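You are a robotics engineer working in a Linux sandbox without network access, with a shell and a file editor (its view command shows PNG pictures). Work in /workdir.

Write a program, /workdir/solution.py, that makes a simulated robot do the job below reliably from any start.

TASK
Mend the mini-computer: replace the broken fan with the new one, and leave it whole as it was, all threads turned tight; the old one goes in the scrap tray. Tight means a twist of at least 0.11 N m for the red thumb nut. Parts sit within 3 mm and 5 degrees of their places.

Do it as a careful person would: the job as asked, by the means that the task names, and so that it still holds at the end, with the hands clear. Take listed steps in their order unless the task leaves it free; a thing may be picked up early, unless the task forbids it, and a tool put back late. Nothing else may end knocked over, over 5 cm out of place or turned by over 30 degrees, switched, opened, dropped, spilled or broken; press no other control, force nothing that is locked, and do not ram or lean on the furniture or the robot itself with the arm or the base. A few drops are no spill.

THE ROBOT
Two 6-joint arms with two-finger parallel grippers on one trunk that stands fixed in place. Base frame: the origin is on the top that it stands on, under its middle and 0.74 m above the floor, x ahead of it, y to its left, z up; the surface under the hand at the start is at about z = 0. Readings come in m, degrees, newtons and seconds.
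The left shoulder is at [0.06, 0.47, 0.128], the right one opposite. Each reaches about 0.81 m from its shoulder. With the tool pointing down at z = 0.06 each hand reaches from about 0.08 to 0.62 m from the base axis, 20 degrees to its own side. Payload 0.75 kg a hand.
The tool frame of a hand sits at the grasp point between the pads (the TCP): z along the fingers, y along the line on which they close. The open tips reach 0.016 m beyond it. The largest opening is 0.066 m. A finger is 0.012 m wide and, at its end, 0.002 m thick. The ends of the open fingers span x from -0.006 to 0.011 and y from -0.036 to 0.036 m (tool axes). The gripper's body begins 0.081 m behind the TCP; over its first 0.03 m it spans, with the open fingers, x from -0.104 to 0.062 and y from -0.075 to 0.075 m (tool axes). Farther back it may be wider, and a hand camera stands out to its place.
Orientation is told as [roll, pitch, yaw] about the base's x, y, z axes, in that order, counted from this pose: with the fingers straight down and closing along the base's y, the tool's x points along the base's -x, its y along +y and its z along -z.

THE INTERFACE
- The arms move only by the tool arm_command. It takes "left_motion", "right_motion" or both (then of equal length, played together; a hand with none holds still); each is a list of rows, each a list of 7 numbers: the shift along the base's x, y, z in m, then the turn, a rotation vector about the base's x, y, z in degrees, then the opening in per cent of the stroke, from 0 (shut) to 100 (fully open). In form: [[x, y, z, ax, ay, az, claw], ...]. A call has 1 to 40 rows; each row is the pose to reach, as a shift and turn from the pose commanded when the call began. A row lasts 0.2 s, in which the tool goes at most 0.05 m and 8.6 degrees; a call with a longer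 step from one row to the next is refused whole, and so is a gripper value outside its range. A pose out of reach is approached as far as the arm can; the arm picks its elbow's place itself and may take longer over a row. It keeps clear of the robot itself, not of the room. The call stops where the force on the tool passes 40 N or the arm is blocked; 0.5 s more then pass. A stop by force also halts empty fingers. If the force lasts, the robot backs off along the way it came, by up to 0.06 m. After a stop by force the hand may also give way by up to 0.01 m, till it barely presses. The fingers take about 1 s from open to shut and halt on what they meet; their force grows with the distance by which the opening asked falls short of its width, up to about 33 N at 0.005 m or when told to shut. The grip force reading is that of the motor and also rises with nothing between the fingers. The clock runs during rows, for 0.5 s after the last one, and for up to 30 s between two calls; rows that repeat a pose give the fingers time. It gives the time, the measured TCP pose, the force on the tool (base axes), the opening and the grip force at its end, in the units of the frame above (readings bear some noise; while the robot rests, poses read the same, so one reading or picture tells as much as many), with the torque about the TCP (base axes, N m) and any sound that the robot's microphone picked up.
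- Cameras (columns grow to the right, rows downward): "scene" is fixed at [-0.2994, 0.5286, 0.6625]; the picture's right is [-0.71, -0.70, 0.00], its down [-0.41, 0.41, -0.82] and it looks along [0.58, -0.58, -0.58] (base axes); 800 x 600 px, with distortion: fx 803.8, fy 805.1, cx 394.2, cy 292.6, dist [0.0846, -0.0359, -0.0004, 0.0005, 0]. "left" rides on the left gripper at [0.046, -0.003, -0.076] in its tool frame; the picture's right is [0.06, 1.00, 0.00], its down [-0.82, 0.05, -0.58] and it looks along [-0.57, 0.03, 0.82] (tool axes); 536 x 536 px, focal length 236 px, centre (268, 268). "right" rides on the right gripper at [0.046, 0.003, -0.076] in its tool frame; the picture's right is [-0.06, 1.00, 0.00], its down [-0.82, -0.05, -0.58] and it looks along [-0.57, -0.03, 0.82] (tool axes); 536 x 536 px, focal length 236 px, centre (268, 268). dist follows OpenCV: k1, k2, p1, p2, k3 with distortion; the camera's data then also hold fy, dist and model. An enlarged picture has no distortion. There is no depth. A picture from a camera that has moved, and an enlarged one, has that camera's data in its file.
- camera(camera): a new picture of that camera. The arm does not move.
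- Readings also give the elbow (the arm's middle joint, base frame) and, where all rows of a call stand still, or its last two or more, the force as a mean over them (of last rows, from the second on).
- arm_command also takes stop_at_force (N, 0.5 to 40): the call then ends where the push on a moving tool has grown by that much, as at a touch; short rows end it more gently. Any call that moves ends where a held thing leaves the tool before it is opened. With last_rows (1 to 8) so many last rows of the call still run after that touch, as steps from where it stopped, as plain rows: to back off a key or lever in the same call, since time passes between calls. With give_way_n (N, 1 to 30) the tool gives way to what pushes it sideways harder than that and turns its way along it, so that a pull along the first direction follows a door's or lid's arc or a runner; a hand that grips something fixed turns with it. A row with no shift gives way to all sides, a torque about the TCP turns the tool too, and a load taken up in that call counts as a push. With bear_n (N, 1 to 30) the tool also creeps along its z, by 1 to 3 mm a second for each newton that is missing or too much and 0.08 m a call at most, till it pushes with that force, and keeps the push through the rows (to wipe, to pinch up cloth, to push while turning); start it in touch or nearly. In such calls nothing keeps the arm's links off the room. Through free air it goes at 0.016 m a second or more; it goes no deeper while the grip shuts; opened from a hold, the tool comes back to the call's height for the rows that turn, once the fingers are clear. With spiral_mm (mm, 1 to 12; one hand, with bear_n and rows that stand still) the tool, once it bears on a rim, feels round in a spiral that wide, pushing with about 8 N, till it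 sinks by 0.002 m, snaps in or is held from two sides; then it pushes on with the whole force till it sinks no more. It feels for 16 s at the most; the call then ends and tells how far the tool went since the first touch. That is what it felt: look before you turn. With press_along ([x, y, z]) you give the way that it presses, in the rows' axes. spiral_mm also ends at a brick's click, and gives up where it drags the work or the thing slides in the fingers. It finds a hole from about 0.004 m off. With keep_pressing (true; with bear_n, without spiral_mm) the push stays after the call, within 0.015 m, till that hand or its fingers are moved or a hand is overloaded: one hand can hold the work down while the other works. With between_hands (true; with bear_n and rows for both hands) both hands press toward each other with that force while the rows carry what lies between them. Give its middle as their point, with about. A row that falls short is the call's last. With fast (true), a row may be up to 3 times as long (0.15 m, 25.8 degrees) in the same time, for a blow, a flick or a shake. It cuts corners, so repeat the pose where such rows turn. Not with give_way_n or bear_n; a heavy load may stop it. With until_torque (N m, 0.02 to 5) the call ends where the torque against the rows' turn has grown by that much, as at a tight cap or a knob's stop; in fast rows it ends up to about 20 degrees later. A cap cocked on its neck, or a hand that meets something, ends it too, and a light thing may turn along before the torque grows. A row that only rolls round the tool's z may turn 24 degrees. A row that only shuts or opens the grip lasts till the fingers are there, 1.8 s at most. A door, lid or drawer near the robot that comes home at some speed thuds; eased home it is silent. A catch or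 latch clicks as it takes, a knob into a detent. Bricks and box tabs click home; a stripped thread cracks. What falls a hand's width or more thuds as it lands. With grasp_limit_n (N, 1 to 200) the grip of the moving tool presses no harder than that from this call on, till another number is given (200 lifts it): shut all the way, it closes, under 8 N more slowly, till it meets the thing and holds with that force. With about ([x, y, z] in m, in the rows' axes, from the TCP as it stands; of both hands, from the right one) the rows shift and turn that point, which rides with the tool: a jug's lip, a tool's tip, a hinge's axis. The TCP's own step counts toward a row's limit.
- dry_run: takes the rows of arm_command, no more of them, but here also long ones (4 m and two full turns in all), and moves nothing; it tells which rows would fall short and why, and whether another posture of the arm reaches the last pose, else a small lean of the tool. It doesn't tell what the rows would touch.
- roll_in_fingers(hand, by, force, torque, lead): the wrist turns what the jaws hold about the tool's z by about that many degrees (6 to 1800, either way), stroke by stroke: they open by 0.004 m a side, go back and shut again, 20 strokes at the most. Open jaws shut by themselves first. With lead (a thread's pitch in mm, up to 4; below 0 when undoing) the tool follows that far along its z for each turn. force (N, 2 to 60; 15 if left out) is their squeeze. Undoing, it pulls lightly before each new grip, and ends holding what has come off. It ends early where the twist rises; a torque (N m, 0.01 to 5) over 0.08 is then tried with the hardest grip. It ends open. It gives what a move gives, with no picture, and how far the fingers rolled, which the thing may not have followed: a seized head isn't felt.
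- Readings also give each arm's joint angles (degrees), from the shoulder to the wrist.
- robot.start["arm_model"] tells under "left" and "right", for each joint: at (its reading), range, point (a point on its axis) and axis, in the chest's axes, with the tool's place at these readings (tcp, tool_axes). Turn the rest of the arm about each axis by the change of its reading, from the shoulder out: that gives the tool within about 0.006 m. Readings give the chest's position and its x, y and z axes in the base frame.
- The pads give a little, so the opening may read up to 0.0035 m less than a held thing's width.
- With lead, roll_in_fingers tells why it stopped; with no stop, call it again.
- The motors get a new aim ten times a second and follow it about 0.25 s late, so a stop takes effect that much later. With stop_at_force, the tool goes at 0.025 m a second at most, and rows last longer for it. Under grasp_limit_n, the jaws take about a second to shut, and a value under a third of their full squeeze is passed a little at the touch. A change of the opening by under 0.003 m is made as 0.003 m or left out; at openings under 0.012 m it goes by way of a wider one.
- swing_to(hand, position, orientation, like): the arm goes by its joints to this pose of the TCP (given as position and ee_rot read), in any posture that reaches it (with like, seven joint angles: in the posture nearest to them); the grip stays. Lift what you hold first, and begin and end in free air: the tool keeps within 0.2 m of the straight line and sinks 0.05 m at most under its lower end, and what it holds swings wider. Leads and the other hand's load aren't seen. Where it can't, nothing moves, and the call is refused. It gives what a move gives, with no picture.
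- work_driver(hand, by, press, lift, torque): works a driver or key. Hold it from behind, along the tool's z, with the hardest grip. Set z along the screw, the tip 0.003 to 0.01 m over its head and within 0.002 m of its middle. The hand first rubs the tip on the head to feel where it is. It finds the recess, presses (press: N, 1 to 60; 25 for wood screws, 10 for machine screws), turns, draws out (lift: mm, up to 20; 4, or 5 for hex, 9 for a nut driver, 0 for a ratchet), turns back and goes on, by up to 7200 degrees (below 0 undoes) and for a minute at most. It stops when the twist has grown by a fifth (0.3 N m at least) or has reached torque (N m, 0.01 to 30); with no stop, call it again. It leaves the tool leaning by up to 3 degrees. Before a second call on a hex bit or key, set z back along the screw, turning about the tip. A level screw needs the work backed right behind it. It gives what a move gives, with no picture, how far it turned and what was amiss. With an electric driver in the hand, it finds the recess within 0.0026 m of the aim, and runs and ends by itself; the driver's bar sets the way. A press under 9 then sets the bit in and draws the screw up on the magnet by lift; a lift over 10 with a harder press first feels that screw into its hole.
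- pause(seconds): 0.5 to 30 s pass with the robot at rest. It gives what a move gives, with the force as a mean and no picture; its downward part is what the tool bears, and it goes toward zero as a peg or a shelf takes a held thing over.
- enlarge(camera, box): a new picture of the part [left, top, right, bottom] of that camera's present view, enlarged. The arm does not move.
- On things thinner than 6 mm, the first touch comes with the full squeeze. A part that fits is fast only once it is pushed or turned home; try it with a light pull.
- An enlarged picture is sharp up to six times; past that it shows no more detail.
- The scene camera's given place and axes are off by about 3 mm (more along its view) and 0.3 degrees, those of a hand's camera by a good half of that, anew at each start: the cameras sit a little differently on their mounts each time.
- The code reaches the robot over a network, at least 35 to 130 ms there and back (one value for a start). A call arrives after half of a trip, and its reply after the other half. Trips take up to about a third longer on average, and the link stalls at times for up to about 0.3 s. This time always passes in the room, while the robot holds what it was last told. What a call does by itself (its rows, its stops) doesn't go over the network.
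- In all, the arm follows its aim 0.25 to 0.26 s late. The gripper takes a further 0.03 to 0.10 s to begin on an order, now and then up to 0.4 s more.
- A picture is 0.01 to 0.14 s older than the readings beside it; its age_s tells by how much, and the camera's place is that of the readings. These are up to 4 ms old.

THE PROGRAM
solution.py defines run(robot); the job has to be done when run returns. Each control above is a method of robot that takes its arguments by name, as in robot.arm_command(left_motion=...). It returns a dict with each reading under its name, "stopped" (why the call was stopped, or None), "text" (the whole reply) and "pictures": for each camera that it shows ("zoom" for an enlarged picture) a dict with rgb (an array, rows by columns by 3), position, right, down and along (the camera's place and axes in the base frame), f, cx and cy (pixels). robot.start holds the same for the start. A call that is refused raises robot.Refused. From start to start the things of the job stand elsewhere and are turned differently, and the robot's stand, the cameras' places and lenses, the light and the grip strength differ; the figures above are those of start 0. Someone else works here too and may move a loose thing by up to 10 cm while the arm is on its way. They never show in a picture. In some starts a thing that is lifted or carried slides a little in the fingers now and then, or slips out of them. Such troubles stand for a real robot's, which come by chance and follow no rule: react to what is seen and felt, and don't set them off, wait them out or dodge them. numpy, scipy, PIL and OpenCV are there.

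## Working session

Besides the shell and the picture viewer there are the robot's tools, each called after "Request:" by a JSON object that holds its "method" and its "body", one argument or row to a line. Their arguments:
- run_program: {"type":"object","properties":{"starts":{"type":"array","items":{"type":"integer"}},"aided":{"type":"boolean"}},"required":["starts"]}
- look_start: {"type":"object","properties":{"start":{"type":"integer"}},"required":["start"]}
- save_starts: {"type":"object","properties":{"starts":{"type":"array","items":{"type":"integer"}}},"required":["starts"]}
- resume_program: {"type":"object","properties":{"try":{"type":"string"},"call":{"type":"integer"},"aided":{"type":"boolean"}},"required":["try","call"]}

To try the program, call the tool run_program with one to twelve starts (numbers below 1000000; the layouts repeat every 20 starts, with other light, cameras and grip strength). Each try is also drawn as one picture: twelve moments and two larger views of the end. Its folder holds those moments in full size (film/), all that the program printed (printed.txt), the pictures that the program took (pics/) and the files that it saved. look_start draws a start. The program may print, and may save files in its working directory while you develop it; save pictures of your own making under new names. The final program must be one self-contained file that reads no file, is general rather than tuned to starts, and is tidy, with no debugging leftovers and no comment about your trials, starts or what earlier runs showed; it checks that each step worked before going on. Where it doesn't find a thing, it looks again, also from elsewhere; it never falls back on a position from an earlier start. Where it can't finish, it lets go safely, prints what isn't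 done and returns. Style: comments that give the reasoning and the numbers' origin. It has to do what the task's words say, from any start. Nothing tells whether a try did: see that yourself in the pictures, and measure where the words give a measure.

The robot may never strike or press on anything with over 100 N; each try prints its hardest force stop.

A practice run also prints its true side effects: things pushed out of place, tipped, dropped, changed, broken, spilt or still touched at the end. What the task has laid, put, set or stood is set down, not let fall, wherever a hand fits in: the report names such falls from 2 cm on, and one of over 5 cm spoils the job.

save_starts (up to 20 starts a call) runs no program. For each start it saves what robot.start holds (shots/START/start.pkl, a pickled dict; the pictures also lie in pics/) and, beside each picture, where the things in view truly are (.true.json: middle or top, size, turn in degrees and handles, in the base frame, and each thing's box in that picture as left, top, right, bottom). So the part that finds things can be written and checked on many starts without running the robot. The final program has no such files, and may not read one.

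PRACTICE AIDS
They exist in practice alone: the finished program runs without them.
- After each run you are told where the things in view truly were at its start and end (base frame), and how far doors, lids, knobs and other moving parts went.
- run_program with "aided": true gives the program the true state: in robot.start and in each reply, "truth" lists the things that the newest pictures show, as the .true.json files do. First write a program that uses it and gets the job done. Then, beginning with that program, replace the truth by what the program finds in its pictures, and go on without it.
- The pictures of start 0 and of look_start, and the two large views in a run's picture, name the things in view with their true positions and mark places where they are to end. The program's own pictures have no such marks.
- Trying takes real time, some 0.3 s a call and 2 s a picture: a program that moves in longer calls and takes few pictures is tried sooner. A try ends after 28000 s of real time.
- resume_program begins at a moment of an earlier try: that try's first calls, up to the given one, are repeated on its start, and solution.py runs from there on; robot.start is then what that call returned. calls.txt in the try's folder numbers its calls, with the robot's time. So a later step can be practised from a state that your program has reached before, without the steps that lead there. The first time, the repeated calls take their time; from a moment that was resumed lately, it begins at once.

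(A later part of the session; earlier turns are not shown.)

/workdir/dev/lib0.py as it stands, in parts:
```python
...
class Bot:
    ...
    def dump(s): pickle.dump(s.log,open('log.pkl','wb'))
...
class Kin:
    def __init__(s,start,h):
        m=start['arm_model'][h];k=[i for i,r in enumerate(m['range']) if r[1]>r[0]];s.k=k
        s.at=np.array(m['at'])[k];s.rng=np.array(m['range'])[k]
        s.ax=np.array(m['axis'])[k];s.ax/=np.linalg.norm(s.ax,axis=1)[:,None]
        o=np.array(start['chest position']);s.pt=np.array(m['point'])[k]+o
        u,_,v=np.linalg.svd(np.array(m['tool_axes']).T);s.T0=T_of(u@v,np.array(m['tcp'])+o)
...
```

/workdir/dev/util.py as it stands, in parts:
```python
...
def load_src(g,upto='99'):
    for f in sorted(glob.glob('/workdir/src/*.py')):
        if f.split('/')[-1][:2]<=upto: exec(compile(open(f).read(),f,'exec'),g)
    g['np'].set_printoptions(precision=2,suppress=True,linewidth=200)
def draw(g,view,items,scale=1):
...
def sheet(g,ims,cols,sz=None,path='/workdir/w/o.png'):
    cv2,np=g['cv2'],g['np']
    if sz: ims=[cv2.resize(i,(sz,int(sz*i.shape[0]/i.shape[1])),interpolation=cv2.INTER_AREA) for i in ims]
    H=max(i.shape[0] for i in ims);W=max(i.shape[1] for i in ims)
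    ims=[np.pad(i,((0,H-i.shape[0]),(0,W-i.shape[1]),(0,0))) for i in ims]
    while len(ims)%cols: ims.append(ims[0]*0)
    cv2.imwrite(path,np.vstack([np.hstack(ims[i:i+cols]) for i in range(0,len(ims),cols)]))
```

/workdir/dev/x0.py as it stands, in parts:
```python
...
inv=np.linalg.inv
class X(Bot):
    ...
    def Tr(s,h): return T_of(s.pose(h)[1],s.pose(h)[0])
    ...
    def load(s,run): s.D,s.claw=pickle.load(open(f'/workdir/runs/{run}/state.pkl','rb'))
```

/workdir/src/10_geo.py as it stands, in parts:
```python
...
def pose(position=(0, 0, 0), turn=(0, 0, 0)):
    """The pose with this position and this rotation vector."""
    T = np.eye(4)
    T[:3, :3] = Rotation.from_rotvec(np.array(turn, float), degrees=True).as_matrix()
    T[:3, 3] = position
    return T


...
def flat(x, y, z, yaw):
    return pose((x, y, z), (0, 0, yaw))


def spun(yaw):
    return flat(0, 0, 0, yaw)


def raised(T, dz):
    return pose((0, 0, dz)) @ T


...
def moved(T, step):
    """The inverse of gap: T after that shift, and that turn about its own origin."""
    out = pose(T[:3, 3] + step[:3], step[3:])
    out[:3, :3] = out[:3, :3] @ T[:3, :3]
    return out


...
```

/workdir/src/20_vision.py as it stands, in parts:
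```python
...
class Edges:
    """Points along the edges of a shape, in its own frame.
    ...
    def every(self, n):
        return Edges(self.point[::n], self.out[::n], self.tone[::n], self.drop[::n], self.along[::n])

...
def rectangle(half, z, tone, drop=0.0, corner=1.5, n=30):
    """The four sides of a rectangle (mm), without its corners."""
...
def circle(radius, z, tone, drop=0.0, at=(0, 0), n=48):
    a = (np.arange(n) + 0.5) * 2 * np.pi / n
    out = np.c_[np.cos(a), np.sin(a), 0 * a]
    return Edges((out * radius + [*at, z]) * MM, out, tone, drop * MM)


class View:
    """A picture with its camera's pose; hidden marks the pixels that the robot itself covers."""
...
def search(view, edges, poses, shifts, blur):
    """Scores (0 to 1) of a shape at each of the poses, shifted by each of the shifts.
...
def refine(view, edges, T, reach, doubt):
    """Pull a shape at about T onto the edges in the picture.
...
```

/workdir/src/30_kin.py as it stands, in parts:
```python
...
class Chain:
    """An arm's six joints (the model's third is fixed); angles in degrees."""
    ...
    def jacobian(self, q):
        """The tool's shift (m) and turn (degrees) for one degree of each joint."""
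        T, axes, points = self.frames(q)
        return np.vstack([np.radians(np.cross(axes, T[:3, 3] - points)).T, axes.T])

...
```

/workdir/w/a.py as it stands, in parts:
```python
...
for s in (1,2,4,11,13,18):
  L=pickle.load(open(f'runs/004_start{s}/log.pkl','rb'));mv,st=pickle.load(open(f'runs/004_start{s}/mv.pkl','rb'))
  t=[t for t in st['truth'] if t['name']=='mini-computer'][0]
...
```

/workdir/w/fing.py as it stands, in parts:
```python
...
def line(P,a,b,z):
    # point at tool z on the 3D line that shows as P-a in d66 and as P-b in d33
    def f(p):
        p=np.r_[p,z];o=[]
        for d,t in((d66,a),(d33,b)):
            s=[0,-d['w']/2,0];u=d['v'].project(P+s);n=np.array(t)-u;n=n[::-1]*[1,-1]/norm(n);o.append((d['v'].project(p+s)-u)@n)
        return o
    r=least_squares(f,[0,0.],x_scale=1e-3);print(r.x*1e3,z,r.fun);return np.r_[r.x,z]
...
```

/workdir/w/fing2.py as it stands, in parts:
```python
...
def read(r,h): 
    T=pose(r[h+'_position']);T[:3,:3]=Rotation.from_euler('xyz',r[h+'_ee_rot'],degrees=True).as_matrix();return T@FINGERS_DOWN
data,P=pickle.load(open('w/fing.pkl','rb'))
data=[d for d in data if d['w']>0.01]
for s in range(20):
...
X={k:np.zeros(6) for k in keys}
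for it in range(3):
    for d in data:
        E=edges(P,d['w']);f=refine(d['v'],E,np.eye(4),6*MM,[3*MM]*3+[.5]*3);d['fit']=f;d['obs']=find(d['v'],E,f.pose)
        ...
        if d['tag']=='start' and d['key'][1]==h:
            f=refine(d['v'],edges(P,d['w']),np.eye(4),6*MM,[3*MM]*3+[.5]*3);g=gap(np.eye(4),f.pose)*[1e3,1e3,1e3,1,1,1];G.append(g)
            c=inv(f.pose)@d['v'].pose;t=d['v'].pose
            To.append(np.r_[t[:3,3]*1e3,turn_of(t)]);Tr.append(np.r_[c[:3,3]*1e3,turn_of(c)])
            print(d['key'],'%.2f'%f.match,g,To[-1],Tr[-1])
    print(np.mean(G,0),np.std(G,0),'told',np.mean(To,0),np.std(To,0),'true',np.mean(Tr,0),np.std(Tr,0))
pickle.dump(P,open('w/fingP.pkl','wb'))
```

```bash
cd /workdir; python - <<'EOF'
s=open('w/fing2.py').read()
s=s.replace("data=[d for d in data if d['w']>0.01]","data=[d for d in data if d['w']>0.01];P=pickle.load(open('w/fingP.pkl','rb'))+np.array([-2.9,0,9.8])*MM")
s=s.replace("range(3):\n    for d in data:","range(1):\n    for d in data:").replace("pickle.dump(P,open('w/fingP.pkl','wb'))","pickle.dump(P,open('w/fingP2.pkl','wb'))")
s=s.replace("print(d['key'],'%.2f'%f.match,g,To[-1],Tr[-1])","print(d['key'][0],'%.2f'%f.match,g,np.sqrt(np.diag(f.spread))[:3]*1e3)")
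s=s.replace("[3*MM]*3+[.5]*3);g=","[2*MM]*3+[.2]*3);g=")
open('w/fing3.py','w').write(s)
EOF
time python w/fing3.py
```

```text
0.11636641004644852 [[ 10.03  -0.09  12.72]
 [  0.01   0.07  12.06]
 [ 14.03 -12.61 -10.2 ]
 [-15.61  -4.33 -30.2 ]]
[['1' 'left' '-0.23' '-0.03' '2.13' '0.13' '-0.16' '0.44']
 ['2' 'left' '-0.18' '-0.42' '4.26' '-0.04' '0.09' '0.18']
 ['2' 'right' '-1.23' '1.34' '4.39' '0.12' '0.01' '-0.16']
 ['4' 'left' '-3.49' '-1.6' '5.34' '0.2' '0.08' '0.37']
 ['4' 'right' '0.95' '0.09' '4.71' '0.04' '-0.01' '-0.3']
 ['11' 'left' '0.15' '0.79' '2.27' '-0.13' '-0.14' '0.09']
 ['13' 'left' '3.43' '-1.49' '1.3' '-0.14' '0.18' '0.15']
 ['13' 'right' '0.44' '-1.69' '1.15' '-0.12' '-0.14' '-0.1']
 ['18' 'right' '0.04' '-0.78' '5.22' '-0.06' '0.1' '-0.2']]
0 0.97 [ 0.65 -0.27  4.53  0.02  0.02  0.15] [0.04 0.04 0.12]
1 0.96 [-0.19 -0.07  2.01  0.06 -0.05  0.32] [0.04 0.04 0.12]
2 0.95 [-0.19 -0.38  4.27 -0.05  0.02  0.22] [0.04 0.04 0.12]
3 0.94 [-3.44  1.21  5.03 -0.12  0.03  0.15] [0.05 0.05 0.13]
4 1.00 [-3.58 -1.61  5.51  0.1   0.06  0.25] [0.05 0.05 0.13]
5 0.94 [-2.6  -1.06  4.39 -0.02 -0.07  0.07] [0.05 0.05 0.12]
6 1.00 [-0.28 -0.35  0.71  0.02  0.07  0.29] [0.04 0.04 0.12]
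7 0.94 [-0.26 -0.89  4.74  0.17 -0.01 -0.01] [0.04 0.05 0.13]
8 1.00 [1.25 0.74 0.95 0.16 0.06 0.18] [0.04 0.04 0.12]
9 1.00 [-1.47 -0.11  3.    0.18  0.06 -0.04] [0.04 0.04 0.12]
10 1.00 [-1.   -1.21  4.44  0.01  0.04  0.24] [0.04 0.04 0.13]
11 0.97 [ 0.12  0.82  2.3  -0.08 -0.08  0.11] [0.04 0.05 0.12]
12 1.00 [-3.95  0.39  3.52  0.01  0.01  0.06] [0.04 0.04 0.12]
13 1.00 [ 3.44 -1.49  1.19 -0.07  0.09  0.14] [0.04 0.04 0.11]
14 1.00 [-3.66 -1.48  8.19 -0.02  0.02  0.41] [0.05 0.05 0.14]
15 1.00 [-2.7   0.47  5.42  0.07 -0.03  0.21] [0.04 0.04 0.12]
16 0.97 [-2.31  0.47  4.9   0.16 -0.13  0.14] [0.05 0.05 0.13]
17 0.89 [-1.04 -0.39  6.    0.03  0.11  0.18] [0.05 0.05 0.13]
18 0.88 [-0.57 -0.99  3.42  0.11 -0.02  0.08] [0.05 0.05 0.13]
19 0.98 [-2.34 -1.96  4.38  0.05 -0.01  0.22] [0.04 0.04 0.12]
[-1.2  -0.41  3.94  0.04  0.01  0.17] [1.85 0.89 1.81 0.09 0.06 0.11] told [ 46.42  -2.92 -75.5  -28.07 -26.45  83.61] [0.46 0.38 0.11 0.07 0.09 0.07] true [ 47.63  -2.71 -79.43 -28.14 -26.38  83.46] [1.67 0.79 1.82 0.07 0.08 0.09]
0 0.98 [-1.87  1.24  2.09 -0.28 -0.02 -0.18] [0.04 0.05 0.12]
1 0.92 [-0.63 -2.33  2.56 -0.09  0.03  0.04] [0.04 0.04 0.12]
2 0.99 [-1.21  1.31  4.36  0.07 -0.02 -0.21] [0.04 0.04 0.13]
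3 0.95 [ 0.78  2.69  4.76 -0.08  0.09 -0.14] [0.04 0.05 0.13]
4 0.97 [ 0.93  0.14  4.78 -0.   -0.03 -0.23] [0.04 0.05 0.12]
5 0.72 [-1.58 -0.47  3.28 -0.11  0.06  0.  ] [0.06 0.06 0.16]
6 1.00 [-1.92 -1.89  4.98 -0.09  0.03 -0.2 ] [0.04 0.05 0.12]
7 0.97 [ 2.69  1.05  3.02 -0.1  -0.13 -0.17] [0.04 0.04 0.12]
8 1.00 [-1.13 -1.3   3.8  -0.08  0.12 -0.04] [0.04 0.04 0.12]
9 0.91 [-1.59 -0.7   8.3   0.04  0.1  -0.18] [0.05 0.05 0.14]
10 0.95 [-0.51  1.47  7.23 -0.22  0.01 -0.08] [0.04 0.05 0.13]
11 0.73 [-0.68 -0.92  3.   -0.03  0.02  0.02] [0.06 0.06 0.17]
12 0.99 [-2.59 -1.8   5.41 -0.02  0.11 -0.18] [0.05 0.05 0.13]
13 0.99 [ 0.47 -1.69  1.02 -0.16 -0.05 -0.08] [0.04 0.04 0.11]
14 0.98 [ 1.33  1.62  3.03 -0.23  0.03 -0.02] [0.04 0.04 0.12]
15 0.99 [-2.65 -2.51  6.57 -0.1  -0.02  0.01] [0.05 0.04 0.13]
16 0.97 [-1.18  2.63  4.71 -0.02 -0.   -0.22] [0.04 0.04 0.12]
17 0.57 [-1.8   1.36  3.16 -0.07  0.14  0.03] [0.06 0.08 0.28]
18 0.99 [ 0.08 -0.76  5.03 -0.04 -0.02 -0.15] [0.04 0.04 0.13]
19 0.95 [ 2.04 -0.84  2.08 -0.12  0.07 -0.14] [0.04 0.04 0.13]
[-0.55 -0.08  4.16 -0.09  0.03 -0.11] [1.47 1.6  1.78 0.08 0.07 0.09] told [ 46.75   2.78 -75.61 -26.86 -28.52  90.19] [0.78 0.83 0.2  0.07 0.08 0.05] true [ 47.34   3.07 -79.74 -26.8  -28.64  90.26] [1.38 1.18 1.77 0.1  0.09 0.08]
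real	0m52.255s
user	0m51.254s
sys	0m1.748s
```

```bash
cd /workdir; cat > src/25_shapes.py <<'EOF'


# ---------------------------------------------------------------- the shapes (mm)

def finger_edges(width):
    """The outline of both fingers as their own camera sees them, in tool axes."""
    near_tip, far_tip = np.array([9.15, -0.09, 16.7]), np.array([-0.9, 0.07, 16.0])
    back, front = np.array([13.15, -12.6, -6.25]), np.array([-16.5, -4.33, -26.25])
    point, out, along = [], [], []
    for side in np.array([[1, 1, 1], [1, -1, 1]]):
        for a, b, o, t in ((near_tip, back, (1, 0, 1), np.linspace(0.06, 0.8, 20)),
                           (near_tip, far_tip, (0, 1, 0.3), np.linspace(0.2, 0.8, 8)),
                           (far_tip, front, (0, 1, 0), np.linspace(0.05, 0.95, 30))):
            point += list(((a + t[:, None] * (b - a)) * MM - [0, width / 2, 0]) * side)
            out += [o * side] * len(t)
            along += [(b - a) * side / norm(b - a)] * len(t)
    return Edges(point, out, LIGHTER, along=along)
EOF
cat > w/cal1.py <<'EOF'
import sys;sys.path.insert(0,'dev')
from util import *
load_src(globals(),'30')
LID=rectangle(70,45,LIGHTER,drop=3,n=30)+rectangle(70,45,LIGHTER,drop=45,n=29)
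def read(r,h): 
    T=pose(r[h+'_position']);T[:3,:3]=Rotation.from_euler('xyz',r[h+'_ee_rot'],degrees=True).as_matrix();return T@FINGERS_DOWN
out={}
for run in ['003_start0']+['004_start%d'%s for s in (1,2,4,11,13,18)]:
    log=pickle.load(open(f'runs/{run}/log.pkl','rb'))
    s=int(run.split('start')[1])
    st=pickle.load(open(f'shots/{s}/start.pkl','rb'))
    tr=[t for e in log for t in e['truth'] or [] if t['name']=='mini-computer' and 'centre' in t]
    W=flat(*tr[0]['centre'][:2],0,tr[0]['yaw'])
    for e in log:
        if e['cam']=='scene' or e['box'] is not None: continue
        if e['tag'].startswith('claw'): continue
        h=e['cam'];tool=read(e['r'],h)
        v=View(e['pic'])
        M=inv(tool)@v.pose
        ff=refine(View(e['pic'],M),finger_edges(e['r'][h+'_grip_width']),np.eye(4),6*MM,[2*MM]*3+[.2]*3)
        sh=np.array([[x,y,0] for x in np.arange(-24,25,3) for y in np.arange(-24,25,3)])*MM
        ps=[W@spun(a) for a in (-6,-3,0,3,6)]
        sc=search(v,LID.every(2),ps,sh,3*MM);i,j=np.unravel_index(sc.argmax(),sc.shape)
        fs=[refine(v,LID,raised(pose(sh[j])@ps[i],dz),rc,[.02]*3+[5]*3) for dz in(0,-.006,.006) for rc in(4*MM,10*MM)]
        f=max(fs,key=lambda f:f.match)
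        cam=W@inv(f.pose)@v.pose
        Mt=inv(ff.pose)@M
        print(s,e['cam'],e['tag'][:8],np.array([f.match for f in fs]),gap(tool,cam@inv(Mt))*[1e3,1e3,1e3,1,1,1],Mt[:3,3]*1e3)
        out.setdefault((s,e['cam']),[]).append(dict(tag=e['tag'],q=np.array(e['r'][e['cam']+'_joint angles']),tool=tool,told=v.pose,cam=cam,W=W,M=Mt,fm=ff.match,fit=(f.pose,f.match,f.shown,f.spread)))
pickle.dump(out,open('w/cal1.pkl','wb'))
EOF
time python w/cal1.py
```

```text
0 left a [0.83 0.82 0.83 0.83 0.49 0.83] [ 0.76  0.39  0.37  0.16 -0.42  3.07] [ 45.46  -2.28 -76.3 ]
1 left y0 [0, 0 [0.87 0.87 0.87 0.87 0.87 0.87] [ 3.64  3.36  1.34  3.41  0.7  -1.95] [ 45.41  -2.37 -73.5 ]
1 left y-60 [0, [0.76 0.76 0.47 0.76 0.51 0.77] [ 3.27  3.38  0.53  3.35  0.66 -1.95] [ 45.33  -2.45 -73.5 ]
1 left y60 [0,  [0.87 0.86 0.86 0.87 0.86 0.86] [ 3.79  4.16  1.27  3.38  0.78 -2.06] [ 45.41  -2.22 -73.48]
1 left y0 [0, 0 [0.81 0.81 0.36 0.81 0.81 0.81] [ 3.9   3.82  1.01  3.28  0.82 -2.11] [ 45.31  -2.34 -73.72]
1 left y0 [-0.0 [0.63 0.68 0.72 0.68 0.69 0.68] [ 5.81  4.01  0.54  3.21  0.41 -2.1 ] [ 45.33  -2.57 -73.71]
1 left y0 [0, n [0.54 0.57 0.33 0.57 0.51 0.67] [ 2.72  3.08  0.98  3.37  1.05 -1.83] [ 45.34  -2.39 -73.65]
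2 left y0 [0, 0 [0.82 0.82 0.82 0.82 0.46 0.82] [-0.59  0.08  0.41 -0.32  0.86 -2.47] [ 46.33  -2.22 -75.75]
2 left y-60 [0, [0.54 0.6  0.32 0.69 0.42 0.54] [-1.66 -0.72  0.58 -0.24  0.78 -2.53] [ 46.43  -2.35 -75.64]
2 left y60 [0,  [0.85 0.85 0.85 0.85 0.85 0.85] [-0.92  0.55  0.54 -0.08  0.92 -2.61] [ 46.26  -2.4  -75.83]
2 left y0 [0, 0 [0.76 0.76 0.76 0.76 0.29 0.76] [-0.33  0.41  0.46 -0.38  0.88 -2.4 ] [ 46.32  -2.26 -75.96]
2 left y0 [-0.0 [0.61 0.61 0.31 0.61 0.47 0.61] [-1.24  0.47  0.4  -0.38  0.89 -2.49] [ 46.31  -2.42 -75.89]
2 left y0 [0, n [0.64 0.7  0.62 0.63 0.6  0.69] [-0.84  0.04  0.86 -0.47  0.81 -2.64] [ 46.47  -2.5  -75.64]
2 right y0 [0, 0 [0.86 0.86 0.85 0.86 0.54 0.85] [-0.68  5.   -0.24  0.98 -2.07 -0.57] [ 46.04   2.89 -75.88]
2 right y-60 [0, [0.82 0.82 0.82 0.82 0.44 0.81] [-1.67  5.19 -0.21  0.89 -2.52 -0.49] [ 46.04   2.9  -75.8 ]
2 right y60 [0,  [0.84 0.84 0.84 0.84 0.84 0.84] [-1.43  6.27 -0.28  0.65 -2.33 -0.6 ] [ 45.96   2.74 -75.69]
2 right y0 [0, 0 [0.77 0.77 0.48 0.77 0.29 0.39] [-1.28  6.28  0.12  0.53 -2.16 -0.25] [ 46.03   3.   -75.8 ]
2 right y0 [-0.0 [0.47 0.62 0.32 0.48 0.31 0.37] [-1.58  6.04 -0.01  0.8  -2.06 -0.34] [ 45.98   2.95 -75.82]
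2 right y0 [0, n [0.83 0.83 0.65 0.83 0.52 0.75] [-0.63  5.41 -0.2   0.51 -2.15 -0.5 ] [ 46.05   2.69 -75.78]
4 left y0 [0, 0 [0.79 0.79 0.79 0.79 0.17 0.79] [ 1.51  0.5   2.44  0.15 -0.35 -0.26] [ 49.02  -2.21 -77.03]
4 left y-60 [0, [0.49 0.73 0.73 0.72 0.4  0.72] [ 1.19  0.09  2.71 -0.02 -0.25 -0.16] [ 48.99  -2.17 -76.94]
4 left y60 [0,  [0.87 0.86 0.86 0.86 0.33 0.87] [ 1.6   0.92  2.64  0.1  -0.11 -0.22] [ 49.18  -2.31 -77.12]
4 left y0 [0, 0 [0.36 0.71 0.71 0.71 0.12 0.7 ] [ 1.28  0.52  2.1   0.12 -0.49 -0.14] [ 48.92  -2.18 -77.53]
4 left y0 [-0.0 [0.28 0.32 0.23 0.38 0.2  0.24] [ 9.83 -5.03  0.58  2.19  1.36  1.72] [ 48.98  -1.99 -77.55]
4 left y0 [0, n [0.56 0.58 0.51 0.56 0.35 0.55] [ 4.09 -3.1  -4.38 -0.16 -0.37 -0.27] [ 48.98  -2.4  -76.96]
4 right y0 [0, 0 [0.81 0.81 0.81 0.81 0.5  0.81] [ 1.9  -0.67  0.45 -0.4  -1.68  5.24] [ 45.99   2.73 -75.91]
4 right y-60 [0, [0.75 0.75 0.75 0.75 0.5  0.75] [ 1.69 -0.58  1.05 -0.73 -1.65  5.39] [ 45.99   2.95 -75.78]
4 right y60 [0,  [0.83 0.83 0.83 0.83 0.83 0.83] [ 1.85 -0.32  0.48 -0.32 -1.39  5.28] [ 45.97   2.67 -76.27]
4 right y0 [0, 0 [0.76 0.76 0.76 0.76 0.34 0.76] [ 1.84 -0.32  0.59 -0.45 -1.71  5.41] [ 45.88   2.82 -76.16]
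4 right y0 [-0.0 [0.28 0.4  0.31 0.41 0.32 0.4 ] [11.31 -6.34 -1.06  2.27 -0.08  6.94] [ 45.84   2.75 -76.25]
4 right y0 [0, n [0.87 0.88 0.87 0.88 0.74 0.88] [ 2.06 -1.07  0.5  -0.5  -1.7   5.3 ] [ 45.88   2.93 -76.15]
11 left y0 [0, 0 [0.85 0.85 0.85 0.85 0.85 0.85] [-1.3   4.64  2.56 -2.21  3.59  0.76] [ 44.98  -3.01 -74.11]
11 left y-60 [0, [0.56 0.69 0.69 0.69 0.57 0.69] [-0.93  3.82  3.38 -1.9   3.96  0.73] [ 44.89  -3.1  -74.09]
11 left y60 [0,  [0.86 0.85 0.85 0.85 0.86 0.85] [-0.83  5.38  3.   -2.17  3.9   0.74] [ 44.96  -3.11 -74.04]
11 left y0 [0, 0 [0.81 0.81 0.81 0.81 0.81 0.81] [-0.71  4.94  2.39 -2.14  3.67  1.13] [ 44.91  -3.01 -74.28]
11 left y0 [-0.0 [0.53 0.53 0.53 0.64 0.44 0.53] [-1.1   5.1   2.83 -2.05  3.92  0.99] [ 44.92  -3.19 -74.21]
11 left y0 [0, n [0.5  0.45 0.47 0.46 0.46 0.47] [-1.27  0.52 -3.25 -2.89  3.23  1.15] [ 44.9   -3.   -74.11]
13 left y0 [0, 0 [0.8  0.8  0.41 0.8  0.8  0.8 ] [ 4.97  1.16 -0.05  1.5  -2.64 -0.27] [ 42.55  -1.13 -72.7 ]
13 left y-60 [0, [0.8  0.8  0.48 0.8  0.8  0.8 ] [ 5.27  0.43  0.11  1.68 -2.26 -0.27] [ 42.48  -1.28 -72.62]
13 left y60 [0,  [0.86 0.86 0.86 0.86 0.86 0.86] [ 5.01  1.61  0.54  1.67 -2.71 -0.42] [ 42.58  -1.26 -72.7 ]
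13 left y0 [0, 0 [0.76 0.76 0.19 0.76 0.76 0.76] [ 5.27  1.41  0.1   1.41 -2.63 -0.51] [ 42.47  -1.15 -72.85]
13 left y0 [-0.0 [0.65 0.65 0.65 0.65 0.25 0.65] [ 5.59  0.65  0.3   1.3  -2.78 -0.45] [ 42.51  -1.36 -72.83]
13 left y0 [0, n [0.45 0.49 0.22 0.47 0.36 0.46] [ -6.43 -10.23  -2.83   3.86  -9.21  -0.39] [ 42.53  -1.26 -72.67]
13 right y0 [0, 0 [0.87 0.87 0.56 0.87 0.87 0.87] [ 1.96 -0.06 -1.76 -0.54 -1.57 -0.24] [ 44.32   5.14 -72.92]
13 right y-60 [0, [0.83 0.84 0.26 0.84 0.48 0.84] [ 1.74 -1.01 -1.6  -0.43 -1.77 -0.23] [ 44.32   5.14 -72.76]
13 right y60 [0,  [0.82 0.82 0.34 0.82 0.82 0.82] [ 0.35 -0.37 -2.72 -0.22 -2.22 -0.29] [ 44.36   4.95 -73.07]
13 right y0 [0, 0 [0.81 0.8  0.13 0.81 0.8  0.8 ] [ 2.1   0.06 -2.01 -0.7  -1.65 -0.07] [ 44.26   5.25 -73.05]
13 right y0 [-0.0 [0.66 0.66 0.53 0.66 0.48 0.66] [ 1.55  0.02 -2.54 -0.62 -1.8  -0.15] [ 44.27   5.16 -73.2 ]
13 right y0 [0, n [0.86 0.86 0.32 0.86 0.86 0.86] [ 1.92  0.02 -2.04 -0.59 -1.58 -0.44] [ 44.34   5.03 -72.95]
18 right y0 [0, 0 [0.81 0.81 0.81 0.81 0.48 0.81] [-2.26  1.57  2.19  1.79  0.34  0.11] [ 46.18   2.91 -77.05]
18 right y-60 [0, [0.71 0.7  0.7  0.71 0.53 0.69] [-2.61  0.74  3.57  1.7   0.27  0.  ] [ 46.16   2.87 -76.89]
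18 right y60 [0,  [0.78 0.78 0.78 0.78 0.3  0.78] [-2.19  1.88  2.2   1.84  0.57  0.04] [ 46.13   2.88 -77.15]
18 right y0 [0, 0 [0.75 0.76 0.76 0.75 0.28 0.43] [-2.12  1.6   1.99  1.77  0.29 -0.03] [ 46.12   2.83 -77.26]
18 right y0 [-0.0 [0.52 0.61 0.56 0.61 0.19 0.34] [-2.61  1.03  2.1   1.64  0.47 -0.14] [ 46.14   2.82 -77.1 ]
18 right y0 [0, n [0.86 0.86 0.86 0.86 0.48 0.86] [-1.71  1.33  2.15  1.69  0.31  0.01] [ 46.19   2.7  -76.96]
real	0m15.554s
user	0m15.117s
sys	0m0.582s
```

```bash
cd /workdir; python - <<'EOF'
import re
s=open('src/25_shapes.py').read()
s=s.replace("np.array([9.15, -0.09, 16.7]), np.array([-0.9, 0.07, 16.0])","np.array([8.55, -0.09, 16.2]), np.array([-1.5, 0.07, 15.5])").replace("np.array([13.15, -12.6, -6.25]), np.array([-16.5, -4.33, -26.25])","np.array([12.55, -12.6, -6.75]), np.array([-17.1, -4.33, -26.75])")
open('src/25_shapes.py','w').write(s)
EOF
cat > w/t.py <<'EOF'
import sys;sys.path.insert(0,'dev')
from util import *
load_src(globals(),'30')
C=pickle.load(open('w/cal1.pkl','rb'))
ims=[]
for s,h,k in[(4,'left',4),(4,'right',4),(11,'left',5),(13,'left',5)]:
    log=[e for e in pickle.load(open(f'runs/004_start{s}/log.pkl','rb')) if e['cam']==h and e['tag'].startswith('y')]
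    e=log[k];c=C[(s,h)]
    g=gap(c[0]['tool'],c[0]['cam']@inv(c[0]['M']))
    v=View(e['pic'],moved(c[k]['tool'],g)@c[k]['M'])
    im=draw(globals(),v,[(rectangle(70,42,LIGHTER,n=6),c[0]['W']),(rectangle(70,0,LIGHTER,n=6),c[0]['W'])],2)
    ims.append(im[:640,100:900])
sheet(globals(),ims,2)
EOF
python w/t.py
```

```text
(no output)
```

View /workdir/w/o.png

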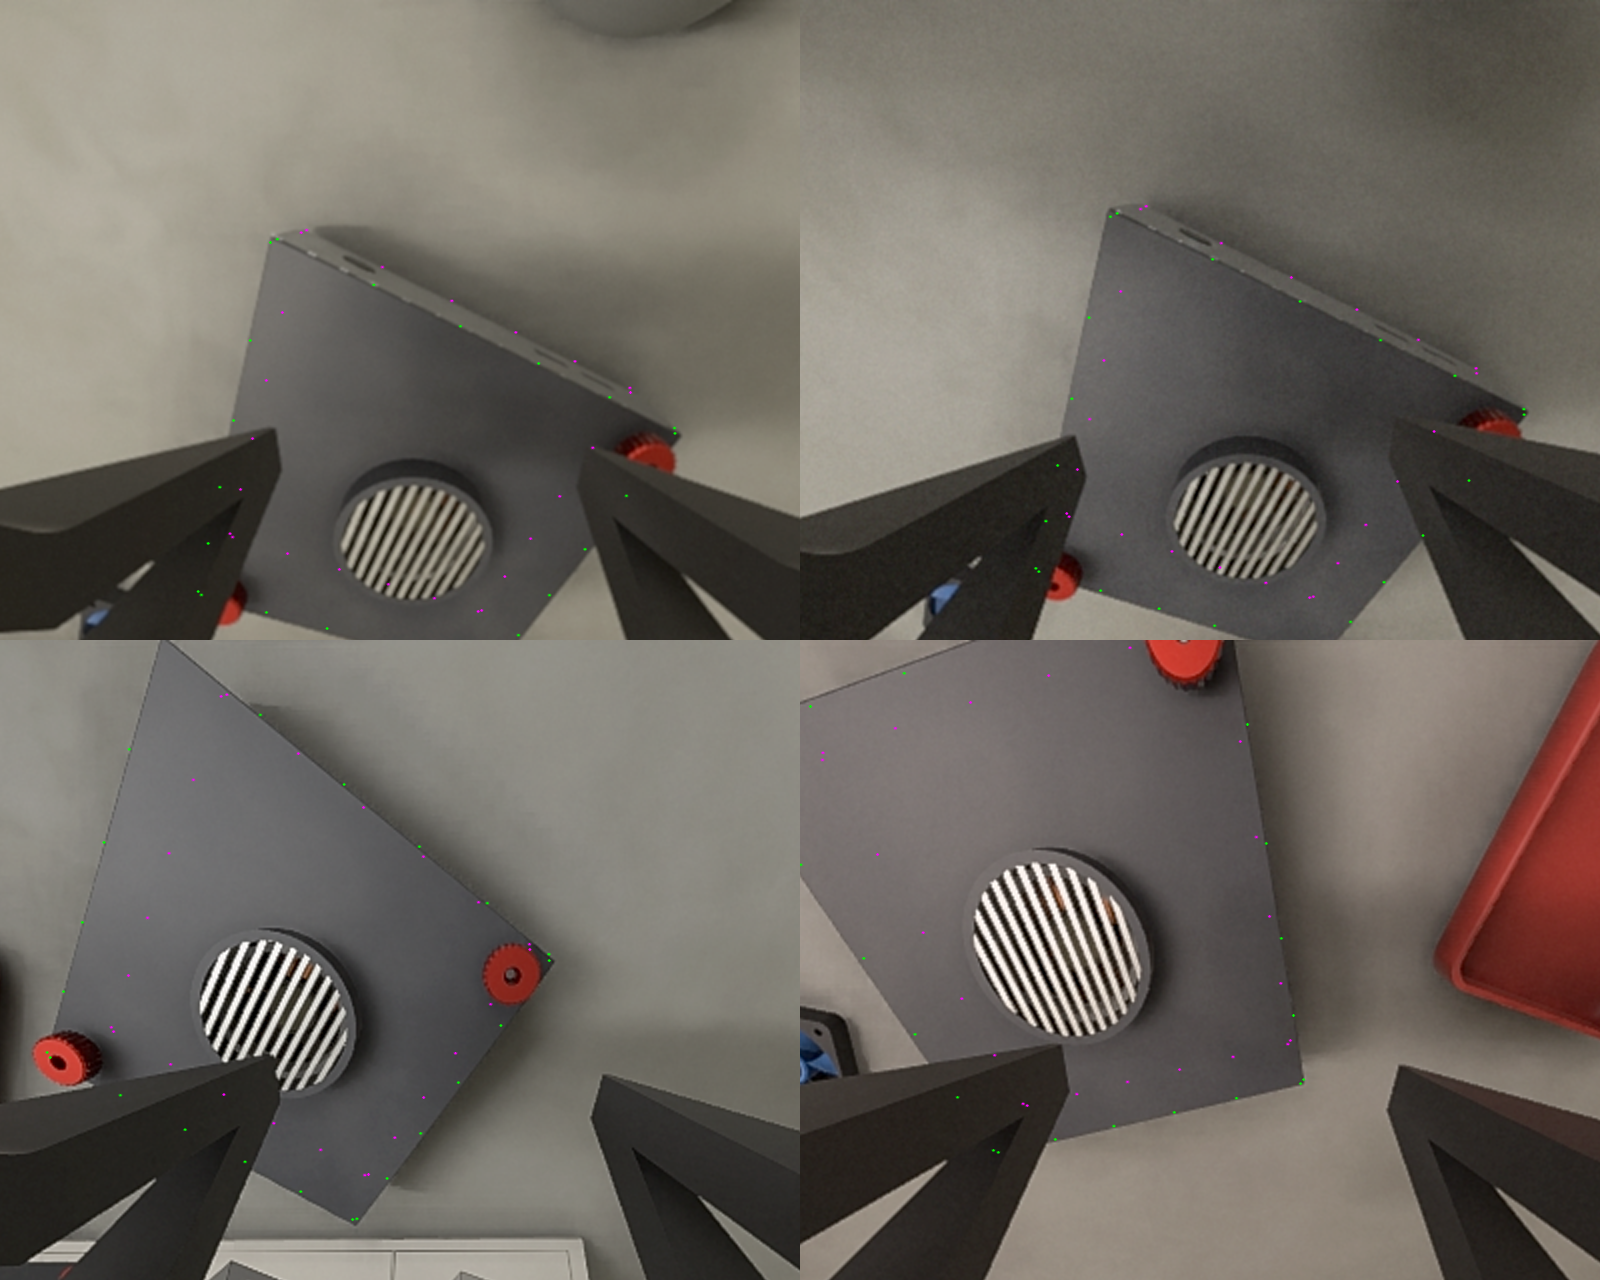

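```bash
cd /workdir; cat > w/fr.py <<'EOF'
import sys;sys.path.insert(0,'dev')
from util import *
load_src(globals(),'30')
import matplotlib;matplotlib.use('Agg');import matplotlib.pyplot as plt
fig,ax=plt.subplots(3,6,figsize=(20,10))
for s in (1,2,4,11,13,18):
    mv,st=pickle.load(open(f'runs/004_start{s}/mv.pkl','rb'))
    for h in('left','right'):
        ch=Chain(st['arm_model'][h],np.array(st['chest position']))
        m=[e for e in mv if e[0]==h]
        if len(m)<4: continue
        qc=np.array([e[1] for e in m]);q=np.array([e[2] for e in m])
        tau=np.array([ch.jacobian(e[2]).T@np.r_[np.array(e[4])*180/np.pi,e[5]] for e in m])
        dq=np.diff(q,axis=0)
        for j in range(6):
            ax[0,j].plot((qc-q)[:,j],tau[:,j],'.')
            ax[1,j].plot(np.arcsinh(dq[:,j]*5),tau[1:,j],'.')
            ax[2,j].plot(np.arcsinh(dq[:,j]*5),(qc-q)[1:,j],'.')
        print(s,h,len(m),[np.polyfit((qc-q)[:,j],tau[:,j],1).round(2).tolist() for j in range(6)])
for a in ax.ravel(): a.grid()
plt.tight_layout();plt.savefig('w/o.png',dpi=80)
EOF
python w/fr.py
```

```text
Traceback (most recent call last):
  File "/workdir/w/fr.py", line 4, in <module>
    import matplotlib;matplotlib.use('Agg');import matplotlib.pyplot as plt
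    ^^^^^^^^^^^^^^^^^
ModuleNotFoundError: No module named 'matplotlib'
```

View /workdir/w/o.png

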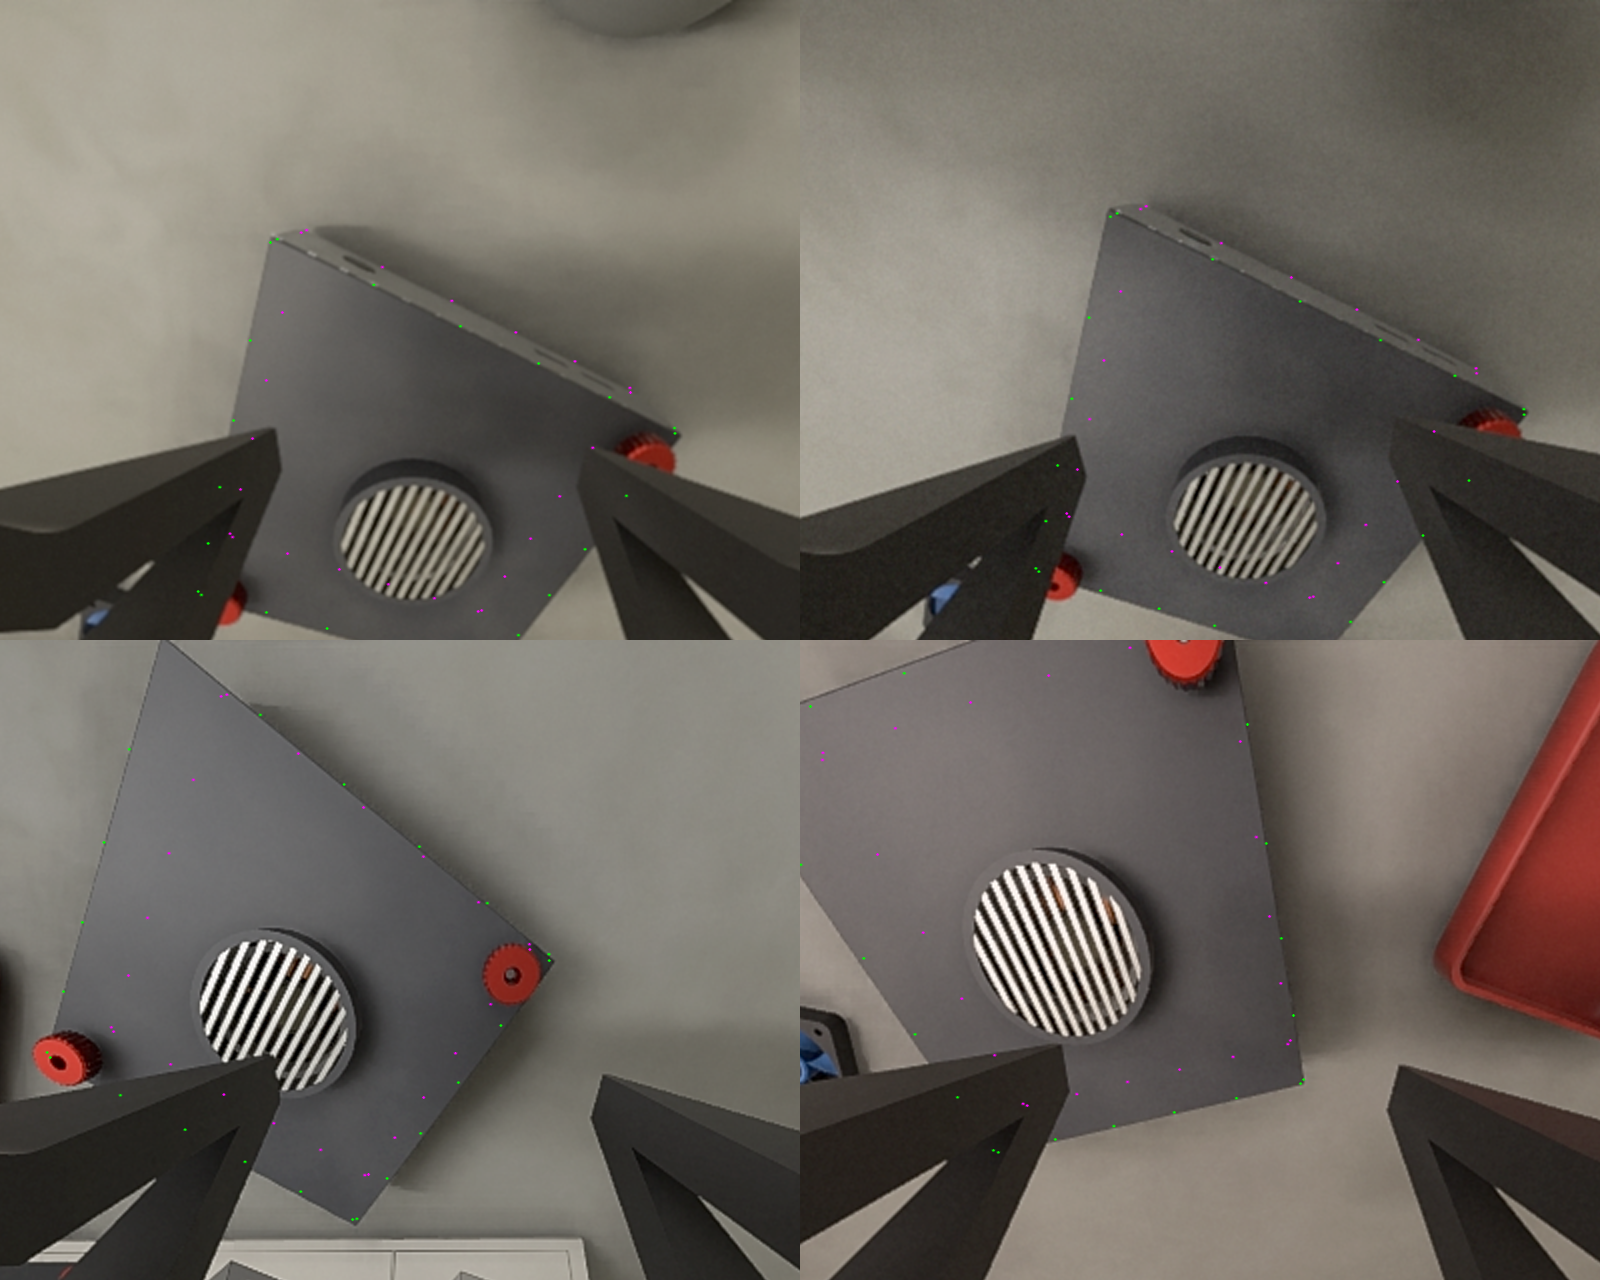

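```bash
cd /workdir; cat >> dev/util.py <<'EOF'
def plots(grid,cols,w=260,h=230,path='/workdir/w/o.png',line=False):
    """grid: list of (title,[(x,y),...])"""
    import cv2,numpy as np
    ims=[];C=[(0,0,220),(0,160,0),(220,0,0),(0,160,220),(200,0,200),(160,160,0),(0,0,0),(120,120,120),(0,90,140)]
    for t,S in grid:
        im=np.full((h,w,3),255,np.uint8);S=[(np.array(x,float),np.array(y,float)) for x,y in S]
        X=np.concatenate([x for x,y in S]);Y=np.concatenate([y for x,y in S]);x0,x1,y0,y1=X.min(),X.max()+1e-9,Y.min(),Y.max()+1e-9
        f=lambda x,y:(int(8+(x-x0)/(x1-x0)*(w-16)),int(h-16-(y-y0)/(y1-y0)*(h-34)))
        cv2.line(im,f(x0,0),f(x1,0),(200,200,200));cv2.line(im,f(0,y0),f(0,y1),(200,200,200))
        for i,(x,y) in enumerate(S):
            for k,(a,b) in enumerate(zip(x,y)):
                cv2.circle(im,f(a,b),2,C[i%9],-1)
                if line and k: cv2.line(im,f(x[k-1],y[k-1]),f(a,b),C[i%9])
        cv2.putText(im,f'{t} y {y0:.2f}..{y1:.2f}',(3,12),0,.42,(0,0,0));cv2.putText(im,f'x {x0:.2f}..{x1:.2f}',(3,h-3),0,.42,(0,0,0));cv2.rectangle(im,(0,0),(w,h),(0,0,0));ims.append(im)
    while len(ims)%cols: ims.append(ims[0]*0)
    cv2.imwrite(path,np.vstack([np.hstack(ims[i:i+cols]) for i in range(0,len(ims),cols)]))
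EOF
cat > w/fr.py <<'EOF'
import sys;sys.path.insert(0,'dev')
from util import *
load_src(globals(),'30')
G=[(f'{n} j{j}',[]) for n in('tau/lag','tau/dq','lag/dq') for j in range(6)]
for s in (1,2,4,11,13,18):
    mv,st=pickle.load(open(f'runs/004_start{s}/mv.pkl','rb'))
    for h in('left','right'):
        ch=Chain(st['arm_model'][h],np.array(st['chest position']))
        m=[e for e in mv if e[0]==h]
        if len(m)<4: continue
        qc=np.array([e[1] for e in m]);q=np.array([e[2] for e in m])
        tau=np.array([ch.jacobian(e[2]).T@np.r_[np.array(e[4])*180/np.pi,e[5]] for e in m])
        dq=np.diff(q,axis=0)
        for j in range(6):
            G[j][1].append(((qc-q)[:,j],tau[:,j]))
            G[6+j][1].append((np.arcsinh(dq[:,j]*5),tau[1:,j]))
            G[12+j][1].append((np.arcsinh(dq[:,j]*5),(qc-q)[1:,j]))
        print(s,h,len(m),[np.polyfit((qc-q)[:,j],tau[:,j],1).round(2).tolist() for j in range(6)])
plots(G,6)
EOF
python w/fr.py
```

```text
1 left 34 [[-0.15, -0.02], [0.04, 0.08], [-2.5, -0.39], [-0.17, 0.08], [0.84, 0.07], [-0.02, -0.02]]
2 left 34 [[-0.1, 0.03], [0.31, 0.12], [-0.84, -0.77], [-0.13, 0.0], [0.84, -0.55], [-0.01, -0.0]]
2 right 34 [[-0.01, -0.04], [0.13, -0.36], [-0.05, -0.68], [-0.03, -0.02], [-0.06, -0.15], [-0.0, -0.0]]
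4 left 34 [[-0.13, -0.01], [0.31, 0.25], [-1.03, -0.86], [-0.11, 0.04], [1.04, -0.48], [-0.01, 0.0]]
4 right 34 [[0.23, 0.03], [0.04, 0.12], [-2.6, -0.25], [-0.08, 0.03], [-0.04, -0.15], [-0.02, -0.01]]
11 left 34 [[0.19, 0.06], [0.36, 0.32], [-1.96, -1.68], [-0.11, 0.03], [1.09, -0.45], [-0.06, 0.01]]
13 left 34 [[-0.11, -0.01], [0.4, 0.26], [-1.97, -1.85], [-0.12, 0.02], [1.1, -0.62], [-0.02, -0.0]]
13 right 34 [[0.06, 0.02], [0.18, 0.22], [-1.81, -0.36], [-0.12, 0.03], [0.01, -0.08], [-0.04, -0.01]]
18 right 34 [[-0.19, 0.03], [0.12, 0.3], [-0.83, -1.03], [-0.09, 0.04], [0.52, -0.68], [-0.05, -0.0]]
```

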